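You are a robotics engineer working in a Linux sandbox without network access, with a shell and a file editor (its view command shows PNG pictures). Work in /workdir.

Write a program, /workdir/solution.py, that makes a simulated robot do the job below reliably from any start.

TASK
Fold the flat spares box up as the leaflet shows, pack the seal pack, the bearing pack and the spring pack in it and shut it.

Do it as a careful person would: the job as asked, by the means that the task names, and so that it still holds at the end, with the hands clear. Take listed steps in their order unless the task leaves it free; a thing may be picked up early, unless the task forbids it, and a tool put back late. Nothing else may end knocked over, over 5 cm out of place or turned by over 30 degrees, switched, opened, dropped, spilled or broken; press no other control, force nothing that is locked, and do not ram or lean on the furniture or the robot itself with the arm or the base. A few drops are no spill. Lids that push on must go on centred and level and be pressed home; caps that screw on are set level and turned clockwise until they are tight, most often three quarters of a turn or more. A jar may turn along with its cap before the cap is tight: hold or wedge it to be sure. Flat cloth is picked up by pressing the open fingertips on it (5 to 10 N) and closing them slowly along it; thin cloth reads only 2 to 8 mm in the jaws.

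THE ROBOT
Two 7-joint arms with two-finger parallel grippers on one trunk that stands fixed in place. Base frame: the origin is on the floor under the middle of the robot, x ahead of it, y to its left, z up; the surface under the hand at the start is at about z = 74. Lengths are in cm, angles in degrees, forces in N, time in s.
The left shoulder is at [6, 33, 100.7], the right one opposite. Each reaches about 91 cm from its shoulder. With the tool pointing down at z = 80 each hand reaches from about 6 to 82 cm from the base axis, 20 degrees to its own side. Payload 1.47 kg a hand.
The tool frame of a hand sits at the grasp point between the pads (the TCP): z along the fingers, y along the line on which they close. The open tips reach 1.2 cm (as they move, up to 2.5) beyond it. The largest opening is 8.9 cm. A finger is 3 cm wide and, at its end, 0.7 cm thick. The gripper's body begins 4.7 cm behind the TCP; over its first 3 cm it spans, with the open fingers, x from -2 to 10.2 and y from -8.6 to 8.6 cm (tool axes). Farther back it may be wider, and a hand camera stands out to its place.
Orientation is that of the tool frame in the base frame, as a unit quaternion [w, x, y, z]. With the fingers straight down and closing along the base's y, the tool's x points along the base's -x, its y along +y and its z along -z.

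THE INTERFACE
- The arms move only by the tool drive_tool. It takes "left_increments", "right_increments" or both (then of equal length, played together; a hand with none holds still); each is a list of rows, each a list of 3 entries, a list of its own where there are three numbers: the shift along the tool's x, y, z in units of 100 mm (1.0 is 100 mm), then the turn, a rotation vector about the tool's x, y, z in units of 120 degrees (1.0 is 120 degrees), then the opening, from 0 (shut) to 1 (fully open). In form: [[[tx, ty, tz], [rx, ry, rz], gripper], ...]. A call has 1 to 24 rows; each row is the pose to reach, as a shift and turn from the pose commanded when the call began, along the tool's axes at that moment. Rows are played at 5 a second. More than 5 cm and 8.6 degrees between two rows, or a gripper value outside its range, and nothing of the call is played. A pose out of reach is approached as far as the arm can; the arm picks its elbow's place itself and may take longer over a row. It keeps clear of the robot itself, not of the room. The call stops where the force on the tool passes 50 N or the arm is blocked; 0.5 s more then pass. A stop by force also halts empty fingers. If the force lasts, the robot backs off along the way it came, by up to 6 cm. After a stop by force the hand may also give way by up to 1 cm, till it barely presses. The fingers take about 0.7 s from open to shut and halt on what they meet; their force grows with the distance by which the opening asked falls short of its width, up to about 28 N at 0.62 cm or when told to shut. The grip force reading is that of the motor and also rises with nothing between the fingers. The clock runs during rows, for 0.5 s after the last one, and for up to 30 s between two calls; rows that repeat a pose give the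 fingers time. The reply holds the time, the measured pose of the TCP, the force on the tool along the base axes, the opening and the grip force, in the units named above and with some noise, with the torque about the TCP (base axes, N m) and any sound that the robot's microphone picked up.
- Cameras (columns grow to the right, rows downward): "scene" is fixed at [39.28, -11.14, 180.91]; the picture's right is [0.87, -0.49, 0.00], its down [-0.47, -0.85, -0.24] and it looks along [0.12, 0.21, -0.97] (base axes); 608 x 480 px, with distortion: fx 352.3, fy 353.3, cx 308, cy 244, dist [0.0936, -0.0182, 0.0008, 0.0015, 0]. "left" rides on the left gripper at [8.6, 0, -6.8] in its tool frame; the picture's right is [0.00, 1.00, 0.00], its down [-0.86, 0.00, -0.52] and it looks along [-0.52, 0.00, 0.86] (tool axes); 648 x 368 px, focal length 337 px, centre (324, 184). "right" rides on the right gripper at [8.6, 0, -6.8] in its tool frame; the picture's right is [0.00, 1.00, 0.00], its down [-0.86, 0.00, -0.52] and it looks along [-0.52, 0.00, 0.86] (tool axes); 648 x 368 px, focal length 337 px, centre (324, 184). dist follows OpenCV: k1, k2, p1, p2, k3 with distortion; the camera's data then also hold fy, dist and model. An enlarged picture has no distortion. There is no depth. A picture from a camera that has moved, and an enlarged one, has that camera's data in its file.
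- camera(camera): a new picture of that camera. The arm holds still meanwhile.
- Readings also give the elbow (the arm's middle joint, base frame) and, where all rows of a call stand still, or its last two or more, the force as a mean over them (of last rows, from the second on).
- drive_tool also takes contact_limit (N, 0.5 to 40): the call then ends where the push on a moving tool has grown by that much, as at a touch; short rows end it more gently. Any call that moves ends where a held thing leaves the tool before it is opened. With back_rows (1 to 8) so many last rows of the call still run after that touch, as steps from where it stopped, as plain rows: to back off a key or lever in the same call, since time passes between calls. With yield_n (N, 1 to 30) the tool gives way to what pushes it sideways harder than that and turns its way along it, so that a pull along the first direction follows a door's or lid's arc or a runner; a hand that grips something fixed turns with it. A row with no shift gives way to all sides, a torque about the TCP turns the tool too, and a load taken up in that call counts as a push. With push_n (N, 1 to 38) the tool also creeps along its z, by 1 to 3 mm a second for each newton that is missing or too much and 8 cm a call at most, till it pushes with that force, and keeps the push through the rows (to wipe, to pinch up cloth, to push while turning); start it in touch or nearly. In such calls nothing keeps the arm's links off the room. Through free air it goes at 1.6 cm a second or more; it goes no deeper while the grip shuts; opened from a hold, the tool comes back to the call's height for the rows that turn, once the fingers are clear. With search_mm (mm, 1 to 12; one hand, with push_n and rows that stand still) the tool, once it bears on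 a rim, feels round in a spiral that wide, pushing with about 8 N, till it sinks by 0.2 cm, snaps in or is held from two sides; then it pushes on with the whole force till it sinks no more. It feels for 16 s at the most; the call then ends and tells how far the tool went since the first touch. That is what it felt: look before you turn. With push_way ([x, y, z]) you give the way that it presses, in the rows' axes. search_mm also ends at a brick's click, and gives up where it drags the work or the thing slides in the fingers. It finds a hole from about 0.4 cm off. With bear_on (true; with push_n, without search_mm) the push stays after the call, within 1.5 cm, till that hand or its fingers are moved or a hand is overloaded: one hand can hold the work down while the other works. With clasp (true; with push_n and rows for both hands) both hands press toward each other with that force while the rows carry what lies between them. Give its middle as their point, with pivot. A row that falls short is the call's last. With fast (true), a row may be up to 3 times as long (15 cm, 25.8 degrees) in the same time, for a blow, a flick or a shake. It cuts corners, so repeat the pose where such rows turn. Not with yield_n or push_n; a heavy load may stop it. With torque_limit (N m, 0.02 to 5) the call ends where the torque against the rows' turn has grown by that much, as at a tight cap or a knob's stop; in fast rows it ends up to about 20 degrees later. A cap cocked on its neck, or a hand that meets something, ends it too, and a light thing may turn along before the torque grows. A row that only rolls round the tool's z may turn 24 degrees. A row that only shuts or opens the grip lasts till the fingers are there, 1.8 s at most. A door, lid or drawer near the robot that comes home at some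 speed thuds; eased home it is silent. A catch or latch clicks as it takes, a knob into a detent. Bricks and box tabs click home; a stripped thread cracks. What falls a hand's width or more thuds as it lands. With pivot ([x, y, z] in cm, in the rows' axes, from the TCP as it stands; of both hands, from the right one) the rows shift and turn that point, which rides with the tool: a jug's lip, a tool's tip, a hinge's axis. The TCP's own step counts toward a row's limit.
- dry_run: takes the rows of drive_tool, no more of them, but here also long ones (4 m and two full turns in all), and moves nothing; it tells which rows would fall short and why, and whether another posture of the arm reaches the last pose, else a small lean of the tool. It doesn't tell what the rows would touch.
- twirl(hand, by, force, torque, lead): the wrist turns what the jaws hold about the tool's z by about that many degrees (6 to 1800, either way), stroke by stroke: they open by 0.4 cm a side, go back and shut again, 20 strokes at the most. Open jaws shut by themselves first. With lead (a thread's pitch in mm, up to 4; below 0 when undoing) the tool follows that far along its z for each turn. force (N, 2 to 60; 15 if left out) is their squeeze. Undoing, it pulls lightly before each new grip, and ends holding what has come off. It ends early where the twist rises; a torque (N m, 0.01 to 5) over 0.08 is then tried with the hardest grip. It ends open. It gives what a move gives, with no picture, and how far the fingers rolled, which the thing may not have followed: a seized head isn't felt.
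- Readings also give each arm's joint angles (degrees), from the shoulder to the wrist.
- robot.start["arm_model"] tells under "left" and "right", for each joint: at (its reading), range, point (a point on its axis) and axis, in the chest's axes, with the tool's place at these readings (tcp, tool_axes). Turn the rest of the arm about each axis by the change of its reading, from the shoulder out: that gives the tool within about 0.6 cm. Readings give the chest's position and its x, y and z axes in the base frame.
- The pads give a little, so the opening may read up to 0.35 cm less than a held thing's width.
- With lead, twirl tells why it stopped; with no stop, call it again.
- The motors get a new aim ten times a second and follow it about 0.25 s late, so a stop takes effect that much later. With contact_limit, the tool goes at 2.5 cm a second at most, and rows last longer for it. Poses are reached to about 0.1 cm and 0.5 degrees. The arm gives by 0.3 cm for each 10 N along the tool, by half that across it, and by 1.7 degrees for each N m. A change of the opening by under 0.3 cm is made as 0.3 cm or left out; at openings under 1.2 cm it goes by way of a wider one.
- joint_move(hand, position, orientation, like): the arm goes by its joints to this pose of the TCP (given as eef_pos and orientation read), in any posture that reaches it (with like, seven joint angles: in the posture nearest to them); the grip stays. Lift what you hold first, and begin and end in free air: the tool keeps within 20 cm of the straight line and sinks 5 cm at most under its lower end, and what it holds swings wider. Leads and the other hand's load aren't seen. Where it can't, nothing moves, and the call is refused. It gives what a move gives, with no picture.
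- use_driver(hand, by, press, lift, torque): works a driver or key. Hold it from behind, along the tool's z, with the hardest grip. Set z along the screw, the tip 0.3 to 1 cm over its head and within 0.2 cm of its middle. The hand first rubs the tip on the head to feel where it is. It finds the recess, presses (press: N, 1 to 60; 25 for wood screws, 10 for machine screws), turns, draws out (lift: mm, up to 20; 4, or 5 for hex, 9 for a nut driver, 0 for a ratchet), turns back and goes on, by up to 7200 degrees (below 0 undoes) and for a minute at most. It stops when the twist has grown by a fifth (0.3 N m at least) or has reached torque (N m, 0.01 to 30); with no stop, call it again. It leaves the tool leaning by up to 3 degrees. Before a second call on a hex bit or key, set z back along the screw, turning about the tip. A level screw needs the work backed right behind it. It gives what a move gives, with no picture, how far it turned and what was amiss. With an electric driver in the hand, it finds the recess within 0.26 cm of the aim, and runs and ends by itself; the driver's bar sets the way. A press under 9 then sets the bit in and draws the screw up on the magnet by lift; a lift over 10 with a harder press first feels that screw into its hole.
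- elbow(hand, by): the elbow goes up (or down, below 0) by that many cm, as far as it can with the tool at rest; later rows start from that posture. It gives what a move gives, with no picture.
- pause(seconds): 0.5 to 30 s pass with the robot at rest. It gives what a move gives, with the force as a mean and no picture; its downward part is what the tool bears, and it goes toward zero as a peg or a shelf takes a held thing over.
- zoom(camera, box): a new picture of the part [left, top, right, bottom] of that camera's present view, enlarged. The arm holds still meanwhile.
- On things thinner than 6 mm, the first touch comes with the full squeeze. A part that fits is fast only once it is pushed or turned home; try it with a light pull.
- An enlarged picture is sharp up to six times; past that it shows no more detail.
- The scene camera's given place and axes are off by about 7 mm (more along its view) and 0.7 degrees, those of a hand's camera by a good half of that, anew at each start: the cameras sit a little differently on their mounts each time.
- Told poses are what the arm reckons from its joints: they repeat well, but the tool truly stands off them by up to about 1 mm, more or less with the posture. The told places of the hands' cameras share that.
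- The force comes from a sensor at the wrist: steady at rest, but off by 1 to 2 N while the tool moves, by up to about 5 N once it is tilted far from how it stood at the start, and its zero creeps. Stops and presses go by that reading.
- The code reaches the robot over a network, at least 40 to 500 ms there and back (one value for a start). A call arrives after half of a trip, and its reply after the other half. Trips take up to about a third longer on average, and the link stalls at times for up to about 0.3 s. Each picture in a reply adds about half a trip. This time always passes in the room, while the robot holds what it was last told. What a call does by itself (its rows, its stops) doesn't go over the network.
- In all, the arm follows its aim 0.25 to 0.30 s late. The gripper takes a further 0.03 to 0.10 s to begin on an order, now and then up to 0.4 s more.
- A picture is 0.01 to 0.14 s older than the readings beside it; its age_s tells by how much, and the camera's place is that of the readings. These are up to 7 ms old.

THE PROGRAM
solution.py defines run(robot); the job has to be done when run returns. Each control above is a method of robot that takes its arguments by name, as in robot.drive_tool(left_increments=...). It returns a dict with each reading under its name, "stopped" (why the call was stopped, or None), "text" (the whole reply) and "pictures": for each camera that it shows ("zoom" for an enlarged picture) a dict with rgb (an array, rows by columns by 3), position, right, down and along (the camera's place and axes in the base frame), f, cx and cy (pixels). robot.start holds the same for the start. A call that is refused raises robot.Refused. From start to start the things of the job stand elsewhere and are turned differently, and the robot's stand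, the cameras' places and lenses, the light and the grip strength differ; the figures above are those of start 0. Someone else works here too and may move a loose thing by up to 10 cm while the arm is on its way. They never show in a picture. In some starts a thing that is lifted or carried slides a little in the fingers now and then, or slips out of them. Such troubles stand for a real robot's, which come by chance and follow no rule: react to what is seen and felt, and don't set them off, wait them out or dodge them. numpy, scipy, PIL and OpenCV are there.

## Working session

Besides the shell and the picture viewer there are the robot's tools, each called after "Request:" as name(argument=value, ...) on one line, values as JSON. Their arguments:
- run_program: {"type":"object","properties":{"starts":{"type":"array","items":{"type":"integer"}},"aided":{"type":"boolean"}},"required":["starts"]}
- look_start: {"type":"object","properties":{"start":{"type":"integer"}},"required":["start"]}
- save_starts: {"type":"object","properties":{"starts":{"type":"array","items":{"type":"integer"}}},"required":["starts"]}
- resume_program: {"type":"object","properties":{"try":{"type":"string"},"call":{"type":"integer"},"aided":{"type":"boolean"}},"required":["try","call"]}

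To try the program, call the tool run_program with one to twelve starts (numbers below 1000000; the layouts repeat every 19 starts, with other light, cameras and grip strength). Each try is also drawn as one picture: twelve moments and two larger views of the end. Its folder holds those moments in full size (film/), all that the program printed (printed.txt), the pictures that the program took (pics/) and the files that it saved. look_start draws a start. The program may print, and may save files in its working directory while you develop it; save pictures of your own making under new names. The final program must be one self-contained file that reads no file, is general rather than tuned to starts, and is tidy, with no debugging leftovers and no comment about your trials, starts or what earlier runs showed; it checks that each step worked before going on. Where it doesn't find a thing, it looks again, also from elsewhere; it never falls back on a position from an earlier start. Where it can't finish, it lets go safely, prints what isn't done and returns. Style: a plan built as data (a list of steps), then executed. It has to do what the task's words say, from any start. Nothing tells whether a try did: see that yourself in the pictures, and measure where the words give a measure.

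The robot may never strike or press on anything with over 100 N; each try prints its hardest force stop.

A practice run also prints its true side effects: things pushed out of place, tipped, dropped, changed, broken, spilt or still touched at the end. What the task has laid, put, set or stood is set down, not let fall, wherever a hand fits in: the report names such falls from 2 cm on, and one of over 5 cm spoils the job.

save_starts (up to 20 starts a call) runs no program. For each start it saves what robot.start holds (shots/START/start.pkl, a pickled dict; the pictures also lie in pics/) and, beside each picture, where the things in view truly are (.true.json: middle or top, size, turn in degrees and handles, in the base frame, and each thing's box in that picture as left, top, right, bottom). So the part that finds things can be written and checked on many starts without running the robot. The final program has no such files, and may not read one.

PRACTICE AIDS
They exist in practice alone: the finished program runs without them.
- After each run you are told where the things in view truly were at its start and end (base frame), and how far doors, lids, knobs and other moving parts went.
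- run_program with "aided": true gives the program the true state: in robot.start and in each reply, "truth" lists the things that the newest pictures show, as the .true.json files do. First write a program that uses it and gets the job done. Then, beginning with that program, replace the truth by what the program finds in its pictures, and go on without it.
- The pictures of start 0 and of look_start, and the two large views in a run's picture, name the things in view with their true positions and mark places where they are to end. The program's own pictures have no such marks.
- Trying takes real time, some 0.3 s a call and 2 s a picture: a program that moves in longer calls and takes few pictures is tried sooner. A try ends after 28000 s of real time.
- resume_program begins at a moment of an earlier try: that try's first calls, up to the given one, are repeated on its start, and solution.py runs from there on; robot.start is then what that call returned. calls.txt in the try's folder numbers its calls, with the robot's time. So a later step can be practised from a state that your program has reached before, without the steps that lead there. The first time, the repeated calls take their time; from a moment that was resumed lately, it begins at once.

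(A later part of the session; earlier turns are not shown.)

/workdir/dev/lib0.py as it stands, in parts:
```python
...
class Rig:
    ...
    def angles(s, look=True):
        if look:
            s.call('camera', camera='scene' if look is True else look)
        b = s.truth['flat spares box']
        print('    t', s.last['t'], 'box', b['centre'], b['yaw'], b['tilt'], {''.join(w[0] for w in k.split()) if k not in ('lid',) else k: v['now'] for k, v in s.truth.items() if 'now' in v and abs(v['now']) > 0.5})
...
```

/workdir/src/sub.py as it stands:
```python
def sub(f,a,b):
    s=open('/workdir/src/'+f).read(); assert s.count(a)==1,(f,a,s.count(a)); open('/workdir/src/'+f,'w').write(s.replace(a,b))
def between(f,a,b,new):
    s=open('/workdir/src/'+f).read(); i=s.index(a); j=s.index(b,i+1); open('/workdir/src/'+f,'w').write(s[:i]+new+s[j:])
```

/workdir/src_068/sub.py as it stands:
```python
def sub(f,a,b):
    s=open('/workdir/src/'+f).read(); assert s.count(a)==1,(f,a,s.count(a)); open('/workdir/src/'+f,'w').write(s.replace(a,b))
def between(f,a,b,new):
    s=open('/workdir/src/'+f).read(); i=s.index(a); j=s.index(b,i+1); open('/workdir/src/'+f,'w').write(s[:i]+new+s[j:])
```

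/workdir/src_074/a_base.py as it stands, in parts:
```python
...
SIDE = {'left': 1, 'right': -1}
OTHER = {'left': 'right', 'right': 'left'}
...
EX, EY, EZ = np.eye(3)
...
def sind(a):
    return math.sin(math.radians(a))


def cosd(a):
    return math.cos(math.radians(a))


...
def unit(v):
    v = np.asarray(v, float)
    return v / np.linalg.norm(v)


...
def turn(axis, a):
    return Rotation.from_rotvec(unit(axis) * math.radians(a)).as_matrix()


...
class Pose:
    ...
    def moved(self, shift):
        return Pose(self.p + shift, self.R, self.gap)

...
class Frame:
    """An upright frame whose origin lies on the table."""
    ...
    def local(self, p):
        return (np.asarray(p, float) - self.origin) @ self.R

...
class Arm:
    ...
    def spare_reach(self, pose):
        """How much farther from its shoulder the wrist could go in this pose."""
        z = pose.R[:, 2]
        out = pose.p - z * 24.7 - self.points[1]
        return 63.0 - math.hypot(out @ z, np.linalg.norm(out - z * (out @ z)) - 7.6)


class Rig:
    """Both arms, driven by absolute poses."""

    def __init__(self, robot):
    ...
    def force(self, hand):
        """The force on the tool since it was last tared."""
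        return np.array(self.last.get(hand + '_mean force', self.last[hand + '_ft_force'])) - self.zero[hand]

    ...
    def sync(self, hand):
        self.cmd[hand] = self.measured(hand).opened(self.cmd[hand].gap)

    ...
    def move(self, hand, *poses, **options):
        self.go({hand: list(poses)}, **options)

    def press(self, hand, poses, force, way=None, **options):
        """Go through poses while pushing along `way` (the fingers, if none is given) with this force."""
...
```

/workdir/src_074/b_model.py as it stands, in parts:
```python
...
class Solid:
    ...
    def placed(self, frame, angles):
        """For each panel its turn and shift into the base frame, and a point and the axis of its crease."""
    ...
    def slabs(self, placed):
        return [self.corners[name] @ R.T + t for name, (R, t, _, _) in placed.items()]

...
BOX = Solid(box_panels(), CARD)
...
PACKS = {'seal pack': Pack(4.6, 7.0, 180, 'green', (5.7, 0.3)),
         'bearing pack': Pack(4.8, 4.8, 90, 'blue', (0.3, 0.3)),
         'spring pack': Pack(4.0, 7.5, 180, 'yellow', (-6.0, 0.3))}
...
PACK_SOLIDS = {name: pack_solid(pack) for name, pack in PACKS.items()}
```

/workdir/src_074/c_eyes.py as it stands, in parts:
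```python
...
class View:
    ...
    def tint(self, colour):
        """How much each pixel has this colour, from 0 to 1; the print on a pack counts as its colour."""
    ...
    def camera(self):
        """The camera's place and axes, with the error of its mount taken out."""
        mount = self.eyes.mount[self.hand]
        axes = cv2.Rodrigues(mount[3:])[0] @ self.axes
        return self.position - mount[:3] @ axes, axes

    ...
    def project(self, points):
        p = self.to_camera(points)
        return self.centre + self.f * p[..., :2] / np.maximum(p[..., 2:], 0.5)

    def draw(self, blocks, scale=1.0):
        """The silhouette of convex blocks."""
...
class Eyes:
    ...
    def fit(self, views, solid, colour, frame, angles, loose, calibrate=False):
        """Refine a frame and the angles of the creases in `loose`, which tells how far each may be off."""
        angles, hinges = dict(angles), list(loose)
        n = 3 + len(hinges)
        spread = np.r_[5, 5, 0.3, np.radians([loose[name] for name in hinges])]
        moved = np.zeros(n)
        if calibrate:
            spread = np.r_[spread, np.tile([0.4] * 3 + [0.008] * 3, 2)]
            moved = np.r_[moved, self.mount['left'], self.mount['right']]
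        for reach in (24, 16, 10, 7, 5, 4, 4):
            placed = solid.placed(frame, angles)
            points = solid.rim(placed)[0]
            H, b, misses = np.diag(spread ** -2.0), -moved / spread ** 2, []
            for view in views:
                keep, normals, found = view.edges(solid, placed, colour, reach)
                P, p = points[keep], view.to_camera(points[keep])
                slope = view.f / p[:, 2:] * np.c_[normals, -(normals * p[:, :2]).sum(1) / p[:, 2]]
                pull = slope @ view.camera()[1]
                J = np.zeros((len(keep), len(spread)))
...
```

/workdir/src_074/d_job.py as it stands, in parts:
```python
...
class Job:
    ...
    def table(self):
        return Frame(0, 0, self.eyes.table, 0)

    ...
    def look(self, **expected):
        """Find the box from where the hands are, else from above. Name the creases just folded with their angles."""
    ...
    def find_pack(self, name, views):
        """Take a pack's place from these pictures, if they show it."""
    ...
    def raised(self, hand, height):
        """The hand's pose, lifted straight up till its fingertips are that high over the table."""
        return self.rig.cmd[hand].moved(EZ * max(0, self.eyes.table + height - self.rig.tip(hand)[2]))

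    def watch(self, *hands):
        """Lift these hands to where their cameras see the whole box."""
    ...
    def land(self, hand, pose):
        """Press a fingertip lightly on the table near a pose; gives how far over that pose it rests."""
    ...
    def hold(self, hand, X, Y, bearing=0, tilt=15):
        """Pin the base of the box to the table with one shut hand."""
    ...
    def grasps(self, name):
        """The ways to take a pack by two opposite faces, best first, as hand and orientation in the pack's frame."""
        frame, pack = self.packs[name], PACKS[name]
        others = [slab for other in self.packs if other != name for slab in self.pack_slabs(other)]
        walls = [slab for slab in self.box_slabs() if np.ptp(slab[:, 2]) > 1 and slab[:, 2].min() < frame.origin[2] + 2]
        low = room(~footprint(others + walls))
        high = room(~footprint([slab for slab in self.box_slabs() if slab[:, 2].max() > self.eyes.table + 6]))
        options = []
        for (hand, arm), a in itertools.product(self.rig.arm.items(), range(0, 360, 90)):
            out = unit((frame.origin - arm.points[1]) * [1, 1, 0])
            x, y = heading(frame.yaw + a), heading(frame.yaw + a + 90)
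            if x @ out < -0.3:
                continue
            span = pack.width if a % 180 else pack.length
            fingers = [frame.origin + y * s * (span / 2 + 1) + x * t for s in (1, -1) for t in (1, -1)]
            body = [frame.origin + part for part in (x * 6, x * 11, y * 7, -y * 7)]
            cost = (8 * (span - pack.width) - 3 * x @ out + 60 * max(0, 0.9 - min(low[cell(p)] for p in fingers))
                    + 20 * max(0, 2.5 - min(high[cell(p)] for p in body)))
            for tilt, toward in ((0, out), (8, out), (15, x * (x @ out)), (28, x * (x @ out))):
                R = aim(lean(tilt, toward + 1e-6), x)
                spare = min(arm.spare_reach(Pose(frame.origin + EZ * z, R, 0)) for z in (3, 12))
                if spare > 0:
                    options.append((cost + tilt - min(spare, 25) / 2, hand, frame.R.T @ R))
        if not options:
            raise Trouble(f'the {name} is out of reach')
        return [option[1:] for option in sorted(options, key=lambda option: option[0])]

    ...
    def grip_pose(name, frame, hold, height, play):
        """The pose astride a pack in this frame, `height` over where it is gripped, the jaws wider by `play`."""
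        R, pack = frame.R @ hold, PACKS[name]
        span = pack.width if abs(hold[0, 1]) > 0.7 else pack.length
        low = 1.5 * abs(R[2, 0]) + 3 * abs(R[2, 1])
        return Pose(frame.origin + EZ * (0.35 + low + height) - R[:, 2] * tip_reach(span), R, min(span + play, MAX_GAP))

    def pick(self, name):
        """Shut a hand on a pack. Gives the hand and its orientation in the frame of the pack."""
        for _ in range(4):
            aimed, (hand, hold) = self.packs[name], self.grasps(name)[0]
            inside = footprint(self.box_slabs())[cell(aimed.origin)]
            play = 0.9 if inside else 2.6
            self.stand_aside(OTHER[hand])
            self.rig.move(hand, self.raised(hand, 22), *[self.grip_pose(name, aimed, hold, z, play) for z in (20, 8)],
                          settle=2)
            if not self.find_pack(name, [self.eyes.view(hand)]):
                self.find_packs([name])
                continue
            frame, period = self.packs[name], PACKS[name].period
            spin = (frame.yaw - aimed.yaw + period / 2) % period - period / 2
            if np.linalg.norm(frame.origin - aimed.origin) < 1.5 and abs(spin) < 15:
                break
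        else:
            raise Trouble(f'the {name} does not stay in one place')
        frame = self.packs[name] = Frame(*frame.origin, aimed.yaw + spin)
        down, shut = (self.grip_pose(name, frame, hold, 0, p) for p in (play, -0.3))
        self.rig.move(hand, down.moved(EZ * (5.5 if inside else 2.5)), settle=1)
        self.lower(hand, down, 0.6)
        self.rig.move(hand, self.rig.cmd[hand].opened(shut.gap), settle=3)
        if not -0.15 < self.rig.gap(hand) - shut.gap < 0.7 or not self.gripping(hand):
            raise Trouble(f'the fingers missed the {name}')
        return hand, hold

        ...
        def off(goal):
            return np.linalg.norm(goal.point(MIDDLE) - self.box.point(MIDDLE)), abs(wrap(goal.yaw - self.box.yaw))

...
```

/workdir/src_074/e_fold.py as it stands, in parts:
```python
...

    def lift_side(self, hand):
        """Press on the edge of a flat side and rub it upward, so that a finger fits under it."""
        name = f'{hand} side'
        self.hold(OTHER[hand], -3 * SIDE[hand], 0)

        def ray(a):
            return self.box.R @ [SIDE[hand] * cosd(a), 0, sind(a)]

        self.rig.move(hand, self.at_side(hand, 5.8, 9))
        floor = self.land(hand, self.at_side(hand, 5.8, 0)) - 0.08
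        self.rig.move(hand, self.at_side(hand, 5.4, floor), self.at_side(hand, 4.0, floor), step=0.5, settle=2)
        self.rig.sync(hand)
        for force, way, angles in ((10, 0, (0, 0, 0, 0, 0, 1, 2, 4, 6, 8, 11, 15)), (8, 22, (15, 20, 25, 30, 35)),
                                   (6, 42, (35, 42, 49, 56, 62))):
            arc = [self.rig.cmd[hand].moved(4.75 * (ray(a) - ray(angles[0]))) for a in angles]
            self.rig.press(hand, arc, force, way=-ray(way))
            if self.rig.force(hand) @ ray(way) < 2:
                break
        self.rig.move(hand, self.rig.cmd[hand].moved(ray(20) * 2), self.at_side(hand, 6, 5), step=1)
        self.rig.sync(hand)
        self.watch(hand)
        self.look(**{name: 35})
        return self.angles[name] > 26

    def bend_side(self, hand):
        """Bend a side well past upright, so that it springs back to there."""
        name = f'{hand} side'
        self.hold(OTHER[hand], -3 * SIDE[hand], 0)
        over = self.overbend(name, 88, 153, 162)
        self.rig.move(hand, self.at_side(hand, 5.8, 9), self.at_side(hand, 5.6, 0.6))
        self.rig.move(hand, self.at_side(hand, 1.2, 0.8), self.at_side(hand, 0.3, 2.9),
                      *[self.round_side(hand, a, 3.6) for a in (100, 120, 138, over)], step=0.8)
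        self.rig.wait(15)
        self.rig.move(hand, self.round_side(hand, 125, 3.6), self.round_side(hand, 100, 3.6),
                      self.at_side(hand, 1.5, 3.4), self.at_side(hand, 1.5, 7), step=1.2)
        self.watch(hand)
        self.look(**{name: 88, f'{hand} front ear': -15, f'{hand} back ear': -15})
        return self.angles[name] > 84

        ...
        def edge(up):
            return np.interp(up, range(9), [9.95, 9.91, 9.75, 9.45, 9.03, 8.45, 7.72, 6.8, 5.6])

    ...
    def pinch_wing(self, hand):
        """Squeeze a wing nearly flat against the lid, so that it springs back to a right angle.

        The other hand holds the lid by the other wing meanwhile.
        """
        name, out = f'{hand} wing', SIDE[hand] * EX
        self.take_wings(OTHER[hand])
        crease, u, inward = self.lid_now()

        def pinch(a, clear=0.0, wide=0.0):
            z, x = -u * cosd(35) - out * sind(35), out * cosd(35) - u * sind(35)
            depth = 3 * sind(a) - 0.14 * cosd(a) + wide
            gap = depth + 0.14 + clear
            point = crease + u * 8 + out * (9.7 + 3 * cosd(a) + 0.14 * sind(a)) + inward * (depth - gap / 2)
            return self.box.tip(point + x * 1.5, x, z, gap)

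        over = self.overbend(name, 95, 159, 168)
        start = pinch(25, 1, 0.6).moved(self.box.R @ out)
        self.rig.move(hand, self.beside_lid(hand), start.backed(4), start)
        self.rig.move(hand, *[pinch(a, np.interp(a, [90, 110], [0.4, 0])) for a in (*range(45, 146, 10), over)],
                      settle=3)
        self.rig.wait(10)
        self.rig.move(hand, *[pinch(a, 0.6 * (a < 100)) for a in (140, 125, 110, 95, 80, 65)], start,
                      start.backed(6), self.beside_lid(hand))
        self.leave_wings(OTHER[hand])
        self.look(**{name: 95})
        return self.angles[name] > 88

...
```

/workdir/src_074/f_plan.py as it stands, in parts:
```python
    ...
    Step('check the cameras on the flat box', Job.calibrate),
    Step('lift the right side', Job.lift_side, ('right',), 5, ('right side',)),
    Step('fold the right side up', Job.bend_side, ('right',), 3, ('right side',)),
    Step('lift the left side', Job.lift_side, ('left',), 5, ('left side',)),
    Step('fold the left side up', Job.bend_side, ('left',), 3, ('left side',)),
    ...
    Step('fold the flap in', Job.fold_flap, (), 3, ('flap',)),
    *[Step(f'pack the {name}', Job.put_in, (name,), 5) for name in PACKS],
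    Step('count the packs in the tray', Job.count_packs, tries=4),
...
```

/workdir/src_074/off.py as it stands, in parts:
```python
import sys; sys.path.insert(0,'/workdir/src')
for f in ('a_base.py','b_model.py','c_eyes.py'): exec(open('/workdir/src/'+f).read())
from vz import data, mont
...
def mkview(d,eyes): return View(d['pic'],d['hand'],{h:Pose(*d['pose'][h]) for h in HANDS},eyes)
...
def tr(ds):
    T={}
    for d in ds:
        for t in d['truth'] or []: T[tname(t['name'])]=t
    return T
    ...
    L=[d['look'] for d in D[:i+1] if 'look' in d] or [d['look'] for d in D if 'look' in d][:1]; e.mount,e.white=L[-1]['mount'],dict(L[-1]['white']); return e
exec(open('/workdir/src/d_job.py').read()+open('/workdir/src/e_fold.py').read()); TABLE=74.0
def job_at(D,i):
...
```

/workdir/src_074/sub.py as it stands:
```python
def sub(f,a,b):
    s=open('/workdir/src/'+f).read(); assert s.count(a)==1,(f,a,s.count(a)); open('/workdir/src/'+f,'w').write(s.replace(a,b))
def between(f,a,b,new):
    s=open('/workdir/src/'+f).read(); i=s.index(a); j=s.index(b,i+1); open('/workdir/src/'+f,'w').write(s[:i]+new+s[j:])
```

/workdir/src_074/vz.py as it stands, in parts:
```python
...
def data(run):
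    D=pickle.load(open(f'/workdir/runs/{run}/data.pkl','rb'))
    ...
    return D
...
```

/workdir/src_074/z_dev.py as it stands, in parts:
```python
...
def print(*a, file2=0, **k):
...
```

```bash
cd /workdir/src; cat > /tmp/q.py <<'E'
from off import *
for run in ('074_start27','074_start28','074_start30','074_start19'):
  D=data(run)
  for i,d in enumerate(D):
    T=tr([d])
    for name in PACKS:
        if name not in T or 'look' in d: continue
        j=job_at(D,i); v=mkview(d,j.eyes); t=T[name]; eye=v.camera()[0]
        if eye[2]>95 or not d['tag'].endswith(name): continue
        f=Frame(*t['centre'][:2],t['centre'][2]-0.9,t['yaw']); s=PACK_SOLIDS[name]
        m=v.draw(s.slabs(s.placed(f,{})))>0; k=v.tint(PACKS[name].colour)>0.5
        k&=ndimage.binary_dilation(m,iterations=12)
        print(run[-2:],d['call'],name[:4],d['hand'],'z %.1f'%t['centre'][2],'scale %.3f'%np.sqrt(k.sum()/m.sum()),'width %.3f'%(k.sum(1).max()/m.sum(1).max()),'age',d['pic'].get('age_s'),'f',d['pic']['f'],j.eyes.mount[d['hand']][:3])
E
./py /tmp/q.py
```

```text
27 402 seal left z 74.9 scale 0.979 width 0.980 age 0.097 f 337.4 [ 0.3   0.48 -0.64]
27 410 seal left z 75.2 scale 0.946 width 0.950 age 0.104 f 337.4 [ 0.3   0.48 -0.64]
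27 418 bear right z 74.9 scale 0.971 width 0.970 age 0.105 f 337.4 [-0.32  0.36 -0.09]
27 426 bear right z 75.2 scale 0.958 width 0.959 age 0.109 f 337.4 [-0.32  0.36 -0.09]
27 434 bear right z 75.2 scale 0.913 width 0.940 age 0.09 f 337.4 [-0.32  0.36 -0.09]
27 436 bear right z 75.2 scale 0.915 width 0.950 age 0.086 f 337.4 [-0.32  0.36 -0.09]
27 445 bear right z 75.2 scale 0.956 width 0.960 age 0.086 f 337.4 [-0.32  0.36 -0.09]
27 461 spri right z 74.9 scale 0.984 width 0.989 age 0.09 f 337.4 [-0.32  0.36 -0.09]
27 488 spri right z 74.9 scale 1.040 width 0.980 age 0.087 f 337.4 [-0.32  0.36 -0.09]
27 499 spri right z 74.9 scale 0.982 width 0.989 age 0.085 f 337.4 [-0.32  0.36 -0.09]
28 407 seal left z 74.9 scale 0.973 width 0.990 age 0.083 f 337.4 [-0.19  0.24 -0.56]
28 415 seal left z 75.2 scale 0.932 width 0.950 age 0.1 f 337.4 [-0.19  0.24 -0.56]
28 422 bear right z 74.9 scale 0.974 width 0.980 age 0.101 f 337.4 [ 0.19  0.45 -0.32]
28 431 bear right z 75.2 scale 0.951 width 0.952 age 0.099 f 337.4 [ 0.19  0.45 -0.32]
28 439 bear right z 75.2 scale 0.942 width 0.950 age 0.09 f 337.4 [ 0.19  0.45 -0.32]
28 448 bear right z 75.2 scale 0.960 width 0.950 age 0.083 f 337.4 [ 0.19  0.45 -0.32]
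28 456 spri right z 74.9 scale 0.989 width 0.989 age 0.088 f 337.4 [ 0.19  0.45 -0.32]
28 464 spri right z 75.2 scale 0.991 width 1.000 age 0.082 f 337.4 [ 0.19  0.45 -0.32]
30 404 seal left z 74.9 scale 0.971 width 0.981 age 0.043 f 337.4 [ 0.03  0.05 -0.79]
30 412 seal left z 75.2 scale 0.931 width 0.934 age 0.026 f 337.4 [ 0.03  0.05 -0.79]
30 419 bear right z 74.9 scale 0.966 width 0.970 age 0.048 f 337.4 [ 0.22 -0.26  0.  ]
30 428 bear right z 75.2 scale 0.961 width 0.960 age 0.045 f 337.4 [ 0.22 -0.26  0.  ]
30 436 spri right z 74.9 scale 0.989 width 0.988 age 0.028 f 337.4 [ 0.22 -0.26  0.  ]
30 444 spri right z 75.2 scale 0.985 width 1.000 age 0.043 f 337.4 [ 0.22 -0.26  0.  ]
19 358 seal left z 74.9 scale 0.974 width 0.981 age 0.092 f 337.4 [-0.16 -0.36 -0.92]
19 366 seal left z 75.2 scale 0.945 width 0.952 age 0.077 f 337.4 [-0.16 -0.36 -0.92]
19 373 bear right z 74.9 scale 0.978 width 0.990 age 0.071 f 337.4 [-0.    0.26  0.05]
19 386 bear right z 74.9 scale 0.958 width 0.974 age 0.091 f 337.4 [-0.    0.26  0.05]
19 388 bear right z 74.9 scale 0.978 width 0.990 age 0.09 f 337.4 [-0.    0.26  0.05]
19 396 bear right z 75.2 scale 0.965 width 0.969 age 0.098 f 337.4 [-0.    0.26  0.05]
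19 403 spri right z 74.9 scale 0.991 width 0.988 age 0.074 f 337.4 [-0.    0.26  0.05]
19 411 spri right z 75.2 scale 0.992 width 1.012 age 0.095 f 337.4 [-0.    0.26  0.05]
```

```bash
cd /workdir/src; python3 - <<'E'
from sub import *
sub('c_eyes.py',"        for reach in (24, 16, 10, 7, 5, 4, 4):\n","        for reach in (24, 16, 10, 7, 5, 4, 4) if solid is BOX else PR[0]:\n")
E
cat > /tmp/q.py <<'E'
from off import *
import glob,os
from multiprocessing import Pool
PR=[None]
OPT=[(24,16,10,7,5,4,4),(24,16,12,10,10),(24,16,16,14,14),(16,12,8,8,8)]
def one(run):
  D=data(run); out=[]
  for i,d in enumerate(D):
    T=tr([d])
    for name in PACKS:
        if name not in T or 'look' in d and 'count' not in d['tag']: continue
        j=job_at(D,i); t=T[name]; 
        if not ('pack' in d['tag']) or j.box is None: continue
        v=mkview(d,j.eyes); eye=v.camera()[0]
        px=v.project(np.array(t['centre']))
        if not (40<px[0]<608 and 40<px[1]<328): continue
        row=[]
        for o in OPT:
            PR[0]=o; j.packs={name:Frame(t['centre'][0]+0.6,t['centre'][1]-0.4,74,0)}
            ok=j.find_pack(name,[v]); f=j.packs[name]; p=PACKS[name].period
            row.append((ok,np.linalg.norm(f.origin[:2]-t['centre'][:2]),abs((f.yaw-t['yaw']+p/2)%p-p/2)))
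        out.append((run[-2:],d['call'],name,eye[2]<95,t['centre'][2]>75.05,row))
  return out
runs=[os.path.basename(p) for p in sorted(glob.glob('/workdir/runs/074*'))]
with Pool(4) as P: R=sum(P.map(one,runs),[])
import pickle; pickle.dump(R,open('/tmp/R.pkl','wb'))
for near in (1,0):
  for tray in (0,1):
    S=np.array([r[5] for r in R if r[3]==near and r[4]==tray],float)
    if not len(S): continue
    print('near',near,'tray',tray,len(S))
    for k,o in enumerate(OPT):
        ok=S[:,k,0]>0; print('   ',o,'ok %.2f'%ok.mean(),'pos',np.percentile(S[ok,k,1],[50,90,100]),'yaw',np.percentile(S[ok,k,2],[50,90,100]))
E
nproc; time ./py /tmp/q.py
```

```text
2multiprocessing.pool.RemoteTraceback: 
"""
Traceback (most recent call last):
  File "/tmp/q.py", line 20, in one
    ok=j.find_pack(name,[v]); f=j.packs[name]; p=PACKS[name].period
  File "<string>", line 136, in find_pack
  File "<string>", line 187, in fit
NameError: name 'PR' is not defined
"""

The above exception was the direct cause of the following exception:

Traceback (most recent call last):
  File "/tmp/q.py", line 25, in <module>
    with Pool(4) as P: R=sum(P.map(one,runs),[])
                             ~~~~~^^^^^^^^^^
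NameError: name 'PR' is not defined

real	0m4.084s
user	0m6.946s
sys	0m0.757s
```

```bash
cd /workdir/src; sed -i 's/^PR=\[None\]/import off; PR=off.PR=[None]/; s/Pool(4)/Pool(2)/' /tmp/q.py; time ./py /tmp/q.py
```

```text
near 1 tray 0 49
    (24, 16, 10, 7, 5, 4, 4) ok 0.96 pos [0.11 0.22 0.29] yaw [0.26 0.77 1.11]
    (24, 16, 12, 10, 10) ok 0.96 pos [0.1  0.21 0.29] yaw [0.29 0.75 1.08]
    (24, 16, 16, 14, 14) ok 0.96 pos [0.1  0.21 0.29] yaw [0.33 0.86 1.4 ]
    (16, 12, 8, 8, 8) ok 0.96 pos [0.11 0.21 0.29] yaw [0.29 0.93 9.75]
near 1 tray 1 66
    (24, 16, 10, 7, 5, 4, 4) ok 1.00 pos [0.24 0.44 0.64] yaw [ 0.73  5.96 19.55]
    (24, 16, 12, 10, 10) ok 0.98 pos [0.2  0.39 0.5 ] yaw [ 0.7   4.34 15.11]
    (24, 16, 16, 14, 14) ok 0.98 pos [0.2  0.34 0.43] yaw [0.72 2.56 5.89]
    (16, 12, 8, 8, 8) ok 0.97 pos [0.21 0.46 0.66] yaw [ 0.86  9.19 21.68]
near 0 tray 0 49
    (24, 16, 10, 7, 5, 4, 4) ok 0.94 pos [0.24 0.6  1.05] yaw [0.39 0.84 2.12]
    (24, 16, 12, 10, 10) ok 0.94 pos [0.23 0.59 1.05] yaw [0.53 1.66 3.28]
    (24, 16, 16, 14, 14) ok 0.94 pos [0.23 0.59 1.05] yaw [0.65 2.5  7.4 ]
    (16, 12, 8, 8, 8) ok 0.94 pos [0.23 0.59 1.05] yaw [0.47 1.12 2.66]
near 0 tray 1 80
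    (24, 16, 10, 7, 5, 4, 4) ok 0.75 pos [0.3  0.58 1.44] yaw [ 3.34 11.59 13.32]
    (24, 16, 12, 10, 10) ok 0.81 pos [0.32 0.51 0.96] yaw [ 3.26  5.16 23.42]
    (24, 16, 16, 14, 14) ok 0.85 pos [0.32 0.5  0.71] yaw [ 4.11  6.39 15.71]
    (16, 12, 8, 8, 8) ok 0.72 pos [0.23 0.5  1.42] yaw [ 4.39  9.93 14.18]
real	0m22.927s
user	0m39.001s
sys	0m1.066s
```

```bash
cd /workdir/src; python3 - <<'E'
from sub import *
sub('c_eyes.py',"if solid is BOX else PR[0]:","if solid is BOX else (24, 16, 14, 14, 14):")
sub('a_base.py',"""        return 63.0 - math.hypot(out @ z, np.linalg.norm(out - z * (out @ z)) - 7.6)
""","""        return 63.0 - math.hypot(out @ z, np.linalg.norm(out - z * (out @ z)) - 7.6)

    def within_reach(self, pose):
        \"\"\"A pose in free air, drawn in toward the shoulder if it is too far off.\"\"\"
        return pose.moved(unit((self.points[1] - pose.p) * [1, 1, 0]) * 1.3 * max(0, 1 - self.spare_reach(pose)))
""")
sub('d_job.py',"""        \"\"\"The hand's pose, lifted straight up till its fingertips are that high over the table.\"\"\"
        return self.rig.cmd[hand].moved(EZ * max(0, self.eyes.table + height - self.rig.tip(hand)[2]))
""","""        \"\"\"The hand's pose, lifted till its fingertips are that high over the table.\"\"\"
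        rise = self.eyes.table + height - self.rig.tip(hand)[2]
        pose = self.rig.cmd[hand]
        return self.rig.arm[hand].within_reach(pose.moved(EZ * rise)) if rise > 0 else pose
""")
sub('d_job.py',"""            self.rig.move(hand, self.raised(hand, 22), *[self.grip_pose(name, aimed, hold, z, play) for z in (20, 8)],
                          settle=2)
""","""            high, near = (self.grip_pose(name, aimed, hold, z, play) for z in (20, 8))
            self.rig.move(hand, self.raised(hand, 22), self.rig.arm[hand].within_reach(high), near, settle=2, slack=3)
""")
sub('d_job.py',"                if spare > 0:\n","                if spare > 0.5:\n")
between('e_fold.py',"    def lift_side","    def bend_side",'''    def lift_side(self, hand):
        """Press on the edge of a flat side and rub it upward, so that a finger fits under it.

        One finger starts the edge off the table; then the hand is canted and swivelled, so that the other
        finger takes over from well below the edge.
        """
        rig, s, name, flank = self.rig, SIDE[hand], f'{hand} side', (-1.5, 0, 0)
        self.hold(OTHER[hand], -3 * s, 0)
        inward = -s * self.box.R[:, 0]

        def tip(out, up, cant=0.0, swivel=3.0):
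            R = turn(EZ, -s * swivel) @ turn(EX, -cant)
            return self.box.tip([s * (10.15 + out), 0, up], s * R[:, 0], -R[:, 2], 3, at=flank)

        def rub(up):
            out = s * X - 14.9 + math.sqrt(4.75 ** 2 - (up + 0.2) ** 2)
            return tip(out, z + up, np.interp(up, [0.3, 0.95], [0, 15]), np.interp(up, [0.9, 1.2], [3, -3]))

        rig.move(hand, tip(5.9, 9))
        floor = self.land(hand, tip(5.9, 0)) - 0.08
        rig.move(hand, tip(5.5, floor), tip(4.1, floor), step=0.5, settle=2)
        rig.sync(hand)
        X, _, z = self.box.local(rig.tip(hand, flank))
        rig.press(hand, [rub(up) for up in (0, 0, *np.arange(0, 1.3, 0.15), 1.5, 1.8, 2.1, 2.4, 2.7)], 11, way=inward)
        if rig.force(hand) @ inward < -2:
            rig.move(hand, tip(2.4, 3, 15, -3), tip(1.5, 3.3, 15, -3), step=0.6, settle=2, contact_limit=12)
        rig.move(hand, rig.cmd[hand].moved(EZ * 0.5 - inward * 2), tip(6, 5), step=1)
        rig.sync(hand)
        self.watch(hand)
        self.look(**{name: 35})
        return self.angles[name] > 26

''')
sub('e_fold.py',"""            depth = 3 * sind(a) - 0.14 * cosd(a) + wide
            gap = depth + 0.14 + clear
            point = crease + u * 8 + out * (9.7 + 3 * cosd(a) + 0.14 * sind(a)) + inward * (depth - gap / 2)
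""","""            radius = np.interp(a, [45, 85], [1.7, 3])
            depth = radius * sind(a) - 0.14 * cosd(a)
            gap = depth + 0.14 + clear
            point = crease + u * 8 + out * (9.7 + radius * cosd(a) + 0.14 * sind(a)) + inward * (depth - gap / 2)
""")
sub('e_fold.py',"def pinch(a, clear=0.0, wide=0.0):","def pinch(a, clear=0.0):")
sub('e_fold.py',"start = pinch(25, 1, 0.6).moved(self.box.R @ out)","start = pinch(45, 1).moved(self.box.R @ out * 2.7)")
sub('f_plan.py',"('right',), 5, ('right side',)","('right',), 8, ('right side',)")
sub('f_plan.py',"('left',), 5, ('left side',)","('left',), 8, ('left side',)")
sub('f_plan.py',"Job.put_in, (name,), 5)","Job.put_in, (name,), 8)")
E
sed -n '/def pinch_wing/,/def fold_flap/p' e_fold.py; grep -n "lift the right" -A8 ../runs/074_start30/log.txt | head -30
```

```text
    def pinch_wing(self, hand):
        """Squeeze a wing nearly flat against the lid, so that it springs back to a right angle.

        The other hand holds the lid by the other wing meanwhile.
        """
        name, out = f'{hand} wing', SIDE[hand] * EX
        self.take_wings(OTHER[hand])
        crease, u, inward = self.lid_now()

        def pinch(a, clear=0.0):
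            z, x = -u * cosd(35) - out * sind(35), out * cosd(35) - u * sind(35)
            radius = np.interp(a, [45, 85], [1.7, 3])
            depth = radius * sind(a) - 0.14 * cosd(a)
            gap = depth + 0.14 + clear
            point = crease + u * 8 + out * (9.7 + radius * cosd(a) + 0.14 * sind(a)) + inward * (depth - gap / 2)
            return self.box.tip(point + x * 1.5, x, z, gap)

        over = self.overbend(name, 95, 159, 168)
        start = pinch(45, 1).moved(self.box.R @ out * 2.7)
        self.rig.move(hand, self.beside_lid(hand), start.backed(4), start)
        self.rig.move(hand, *[pinch(a, np.interp(a, [90, 110], [0.4, 0])) for a in (*range(45, 146, 10), over)],
                      settle=3)
        self.rig.wait(10)
        self.rig.move(hand, *[pinch(a, 0.6 * (a < 100)) for a in (140, 125, 110, 95, 80, 65)], start,
                      start.backed(6), self.beside_lid(hand))
        self.leave_wings(OTHER[hand])
        self.look(**{name: 95})
        return self.angles[name] > 88

    def fold_flap(self):
23:[140] t=206 lift the right side
24-  [145] look 0.99/197 at 52.3 -9.9 90 err -0.01 0.04 0.3 |
25-  [156] look 1.00/181 at 52.3 -10.0 90 err 0.04 0.08 0.2 | rs 0(+4)
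26:lift the right side: it did not work
27-  [167] look 0.98/182 at 52.4 -10.0 90 err -0.01 0.12 0.2 | rs 1(+4)
28:lift the right side: it did not work
29-  [179] look 0.97/162 at 52.4 -10.0 90 err -0.02 0.08 0.2 | rs 28(+2)
30-[179] t=265 fold the right side up
31-  [186] look 0.94/173 at 52.5 -9.9 90 err 0.06 0.14 0.4 | rs 87(+1) rfe -13(+1) rbe -13(+2)
32-[186] t=292 lift the left side
33-  [193] look 0.83/181 at 52.3 -9.7 90 err 0.09 0.06 -0.1 |
34-  [204] look 0.80/159 at 52.4 -9.7 90 err 0.09 0.08 0.0 | ls 1(+1)
35-lift the left side: it did not work
36-  [216] look 0.79/149 at 52.5 -9.7 90 err 0.06 0.03 0.0 | ls 28(-0)
```

```bash
cd /workdir/src; python3 - <<'E'
from sub import *
sub('e_fold.py',"tip(2.4, 3, 15, -3), tip(1.5, 3.3, 15, -3)","tip(2.6, 3.4, 15, -3), tip(1.6, 3.8, 15, -3)")
sub('e_fold.py',"""(*range(45, 146, 10), over)],
                      settle=3)""","""(*range(45, 146, 10), over)],
                      step=1.2, settle=3)""")
E
./mk
```

```text
(no output)
```

Request:
run_program(starts=[39,40,41,43,44,45,48,53,56,27], aided=true)

```text
start 39: the program ran to its end; ended at 794 s after 358 calls; force stops 0; side effects: none; picture: runs/075_start39/film.png
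truly, at the start (base frame, cm): flat spares box middle [51.3, -21.4, 74.1], turned -93.0 degrees; seal pack middle [48.0, 14.8, 74.9], turned -129.0 degrees; flat spares box inside top [51.5, -21.4, 74.3], turned -93.0 degrees; bearing pack middle [36.3, -6.6, 74.9], turned 71.0 degrees; spring pack middle [65.9, -40.2, 74.9], turned 115.0 degrees; flat spares box right front ear middle [41.7, -33.4, 74.1], turned to -0.0 degrees (shut 90.0, open 0.0); flat spares box right side middle [50.7, -33.9, 74.1], turned to 0.0 degrees (shut 90.0, open 0.0); flat spares box left front ear middle [43.0, -8.4, 74.1], turned to -0.0 degrees (shut 90.0, open 0.0); flat spares box front wall middle [42.5, -20.9, 74.1], turned to -0.0 degrees (shut 90.0, open 0.0); flat spares box wall top middle [39.8, -20.8, 74.1], turned to -0.0 degrees (shut 90.0, open 0.0); flat spares box inner wall middle [37.1, -20.6, 74.1], turned to -0.0 degrees (shut 90.0, open 0.0); flat spares box left side middle [52.0, -8.8, 74.1], turned to 0.0 degrees (shut 90.0, open 0.0); flat spares box right back ear middle [59.4, -34.4, 74.1], turned to 0.0 degrees (shut 90.0, open 0.0); flat spares box back wall middle [60.1, -21.8, 74.1], turned to -0.0 degrees (shut 90.0, open 0.0); flat spares box left back ear middle [60.7, -9.3, 74.1], turned to 0.0 degrees (shut 90.0, open 0.0); flat spares box right lid wing middle [68.1, -33.7, 74.1], turned to 0.0 degrees (shut 90.0, open 0.0)
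truly, at the end (base frame, cm): flat spares box middle [53.8, -6.5, 74.1], turned 88.0 degrees; seal pack middle [41.2, 18.3, 74.9], turned -130.0 degrees; flat spares box inside top [53.6, -6.5, 74.3], turned 88.0 degrees; bearing pack middle [37.2, -40.4, 74.9], turned 71.0 degrees; spring pack middle [65.6, -41.8, 74.9], turned 115.0 degrees; flat spares box right lid wing middle [42.1, 4.7, 83.4], turned to 46.3 degrees (shut 90.0, open 0.0); flat spares box left lid wing middle [41.5, -17.1, 83.4], turned to 46.0 degrees (shut 90.0, open 0.0); flat spares box lid flap middle [36.9, -6.0, 89.3], turned to 1.2 degrees (shut 90.0, open 0.0); flat spares box lid middle [40.8, -6.1, 82.5], turned to 16.9 degrees (shut 90.0, open 0.0); flat spares box left side middle [53.5, -16.6, 76.6], turned to 90.7 degrees (shut 90.0, open 0.0); flat spares box right back ear middle [48.1, 1.1, 76.6], turned to 94.9 degrees (shut 90.0, open 0.0); flat spares box left back ear middle [47.7, -13.8, 76.5], turned to 95.2 degrees (shut 90.0, open 0.0); flat spares box right side middle [54.0, 3.7, 76.6], turned to 89.8 degrees (shut 90.0, open 0.0); flat spares box wall top middle [59.9, -6.7, 79.0], turned to 80.6 degrees (shut 90.0, open 0.0); flat spares box back wall middle [45.6, -6.3, 75.8], turned to 42.6 degrees (shut 90.0, open 0.0); flat spares box inner wall middle [59.5, -6.7, 76.7], turned to 98.4 degrees (shut 90.0, open 0.0)
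truly, parts that move: flat spares box right front ear turns from 90 (shut) to 0 (open) degrees: -0 at the start, -27.6 to 151.4 on the way, 89.6 at the end; flat spares box right side turns from 90 (shut) to 0 (open) degrees: 0 at the start, 0 to 146 on the way, 89.8 at the end; flat spares box left front ear turns from 90 (shut) to 0 (open) degrees: -0 at the start, -27.9 to 153.2 on the way, 89.6 at the end; flat spares box front wall turns from 90 (shut) to 0 (open) degrees: -0 at the start, -0 to 91 on the way, 89.5 at the end; flat spares box wall top turns from 90 (shut) to 0 (open) degrees: -0 at the start, -0 to 97.1 on the way, 80.6 at the end; flat spares box inner wall turns from 90 (shut) to 0 (open) degrees: -0 at the start, -0 to 108.7 on the way, 98.4 at the end; flat spares box left side turns from 90 (shut) to 0 (open) degrees: 0 at the start, 0 to 146.5 on the way, 90.7 at the end; flat spares box right back ear turns from 90 (shut) to 0 (open) degrees: 0 at the start, -27.5 to 161 on the way, 94.9 at the end

start 40: the program ran to its end; ended at 773 s after 321 calls; force stops 0; side effects: none; picture: runs/075_start40/film.png
truly, at the start (base frame, cm): flat spares box middle [58.1, 18.1, 74.1], turned 168.0 degrees; seal pack middle [44.3, 39.5, 74.9], turned -139.0 degrees; flat spares box inside top [58.1, 18.0, 74.3], turned 168.0 degrees; bearing pack middle [44.6, -15.8, 74.9], turned -55.0 degrees; spring pack middle [43.3, -27.5, 74.9], turned -7.0 degrees; flat spares box inner wall middle [61.1, 32.0, 74.1], turned to -0.0 degrees (shut 90.0, open 0.0); flat spares box right front ear middle [47.8, 29.6, 74.1], turned to -0.0 degrees (shut 90.0, open 0.0); flat spares box wall top middle [60.6, 29.4, 74.1], turned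 to -0.0 degrees (shut 90.0, open 0.0); flat spares box front wall middle [60.0, 26.7, 74.1], turned to -0.0 degrees (shut 90.0, open 0.0); flat spares box lid flap middle [52.8, -6.3, 74.1], turned to 0.0 degrees (shut 90.0, open 0.0); flat spares box right lid wing middle [43.2, 3.5, 74.1], turned to 0.0 degrees (shut 90.0, open 0.0); flat spares box lid middle [54.5, 1.4, 74.1], turned to -0.0 degrees (shut 90.0, open 0.0); flat spares box right side middle [45.8, 20.8, 74.1], turned to 0.0 degrees (shut 90.0, open 0.0); flat spares box left front ear middle [72.3, 24.2, 74.1], turned to -0.0 degrees (shut 90.0, open 0.0); flat spares box right back ear middle [44.0, 12.2, 74.1], turned to 0.0 degrees (shut 90.0, open 0.0); flat spares box back wall middle [56.2, 9.5, 74.1], turned to -0.0 degrees (shut 90.0, open 0.0)
truly, at the end (base frame, cm): flat spares box middle [53.7, -6.6, 74.1], turned 89.0 degrees; seal pack middle [44.3, 39.5, 74.9], turned -139.0 degrees; flat spares box inside top [53.6, -6.6, 74.3], turned 89.0 degrees; bearing pack middle [56.4, -36.4, 74.9], turned -55.0 degrees; spring pack middle [42.9, -41.0, 74.9], turned -8.0 degrees; flat spares box left lid wing middle [41.2, -17.4, 83.1], turned to 46.7 degrees (shut 90.0, open 0.0); flat spares box lid flap middle [36.1, -6.4, 88.7], turned to 1.2 degrees (shut 90.0, open 0.0); flat spares box right lid wing middle [41.4, 4.5, 83.1], turned to 46.0 degrees (shut 90.0, open 0.0); flat spares box lid middle [40.4, -6.5, 82.1], turned to 18.0 degrees (shut 90.0, open 0.0); flat spares box left back ear middle [47.8, -14.0, 76.5], turned to 95.4 degrees (shut 90.0, open 0.0); flat spares box left side middle [53.6, -16.7, 76.6], turned to 91.1 degrees (shut 90.0, open 0.0); flat spares box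 right back ear middle [47.9, 0.9, 76.6], turned to 92.3 degrees (shut 90.0, open 0.0); flat spares box right side middle [53.9, 3.5, 76.6], turned to 89.7 degrees (shut 90.0, open 0.0); flat spares box back wall middle [45.4, -6.5, 75.7], turned to 39.0 degrees (shut 90.0, open 0.0); flat spares box wall top middle [59.8, -6.7, 79.0], turned to 80.7 degrees (shut 90.0, open 0.0); flat spares box inner wall middle [59.5, -6.7, 76.7], turned to 98.3 degrees (shut 90.0, open 0.0)
truly, parts that move: flat spares box inner wall turns from 90 (shut) to 0 (open) degrees: -0 at the start, -0 to 108.3 on the way, 98.3 at the end; flat spares box right front ear turns from 90 (shut) to 0 (open) degrees: -0 at the start, -27.9 to 153.1 on the way, 89.6 at the end; flat spares box wall top turns from 90 (shut) to 0 (open) degrees: -0 at the start, -0 to 97.7 on the way, 80.7 at the end; flat spares box front wall turns from 90 (shut) to 0 (open) degrees: -0 at the start, -0 to 90.7 on the way, 89.5 at the end; flat spares box lid flap turns from 90 (shut) to 0 (open) degrees: 0 at the start, -0.1 to 3.2 on the way, 1.2 at the end; flat spares box right lid wing turns from 90 (shut) to 0 (open) degrees: 0 at the start, -0.3 to 87.3 on the way, 46 at the end; flat spares box lid turns from 90 (shut) to 0 (open) degrees: -0 at the start, -0.1 to 22.1 on the way, 18 at the end; flat spares box right side turns from 90 (shut) to 0 (open) degrees: 0 at the start, 0 to 146.6 on the way, 89.7 at the end

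start 41: the program ran to its end; ended at 768 s after 333 calls; force stops 0; side effects: none; picture: runs/075_start41/film.png
truly, at the start (base frame, cm): flat spares box middle [60.0, -3.1, 74.1], turned -12.0 degrees; seal pack middle [62.6, 35.1, 74.9], turned -43.0 degrees; flat spares box inside top [60.0, -3.0, 74.3], turned -12.0 degrees; bearing pack middle [51.0, -28.3, 74.9], turned -31.0 degrees; spring pack middle [64.1, -31.3, 74.9], turned -89.0 degrees; flat spares box left back ear middle [49.5, 8.1, 74.1], turned to 0.0 degrees (shut 90.0, open 0.0); flat spares box left lid wing middle [52.4, 16.3, 74.1], turned to 0.0 degrees (shut 90.0, open 0.0); flat spares box left side middle [47.7, -0.5, 74.1], turned to 0.0 degrees (shut 90.0, open 0.0); flat spares box back wall middle [61.8, 5.5, 74.1], turned to -0.0 degrees (shut 90.0, open 0.0); flat spares box lid middle [63.6, 13.6, 74.1], turned to -0.0 degrees (shut 90.0, open 0.0); flat spares box lid flap middle [65.2, 21.3, 74.1], turned to 0.0 degrees (shut 90.0, open 0.0); flat spares box left front ear middle [45.8, -9.3, 74.1], turned to -0.0 degrees (shut 90.0, open 0.0); flat spares box inner wall middle [57.0, -17.1, 74.1], turned to -0.0 degrees (shut 90.0, open 0.0); flat spares box wall top middle [57.5, -14.4, 74.1], turned to -0.0 degrees (shut 90.0, open 0.0); flat spares box front wall middle [58.1, -11.8, 74.1], turned to -0.0 degrees (shut 90.0, open 0.0); flat spares box right lid wing middle [74.8, 11.5, 74.1], turned to 0.0 degrees (shut 90.0, open 0.0)
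truly, at the end (base frame, cm): flat spares box middle [54.1, -6.0, 74.2], turned 89.0 degrees; seal pack middle [62.6, 35.1, 74.9], turned -43.0 degrees; flat spares box inside top [53.9, -6.0, 74.3], turned 89.0 degrees; bearing pack middle [50.2, -38.7, 74.9], turned -32.0 degrees; spring pack middle [65.7, -35.8, 74.9], turned -89.0 degrees; flat spares box right lid wing middle [42.7, 5.1, 83.5], turned to 46.1 degrees (shut 90.0, open 0.0); flat spares box left lid wing middle [42.2, -16.8, 83.5], turned to 40.5 degrees (shut 90.0, open 0.0); flat spares box lid flap middle [37.9, -5.7, 89.7], turned to 1.2 degrees (shut 90.0, open 0.0); flat spares box lid middle [41.5, -5.8, 82.7], turned to 18.7 degrees (shut 90.0, open 0.0); flat spares box right back ear middle [48.5, 1.6, 76.6], turned to 96.4 degrees (shut 90.0, open 0.0); flat spares box right side middle [54.3, 4.2, 76.6], turned to 89.3 degrees (shut 90.0, open 0.0); flat spares box left side middle [53.9, -16.1, 76.6], turned to 91.0 degrees (shut 90.0, open 0.0); flat spares box left back ear middle [48.2, -13.3, 76.5], turned to 96.2 degrees (shut 90.0, open 0.0); flat spares box wall top middle [60.2, -6.1, 79.0], turned to 80.9 degrees (shut 90.0, open 0.0); flat spares box back wall middle [46.0, -5.8, 75.8], turned to 43.7 degrees (shut 90.0, open 0.0); flat spares box inner wall middle [59.8, -6.1, 76.7], turned to 98.1 degrees (shut 90.0, open 0.0)
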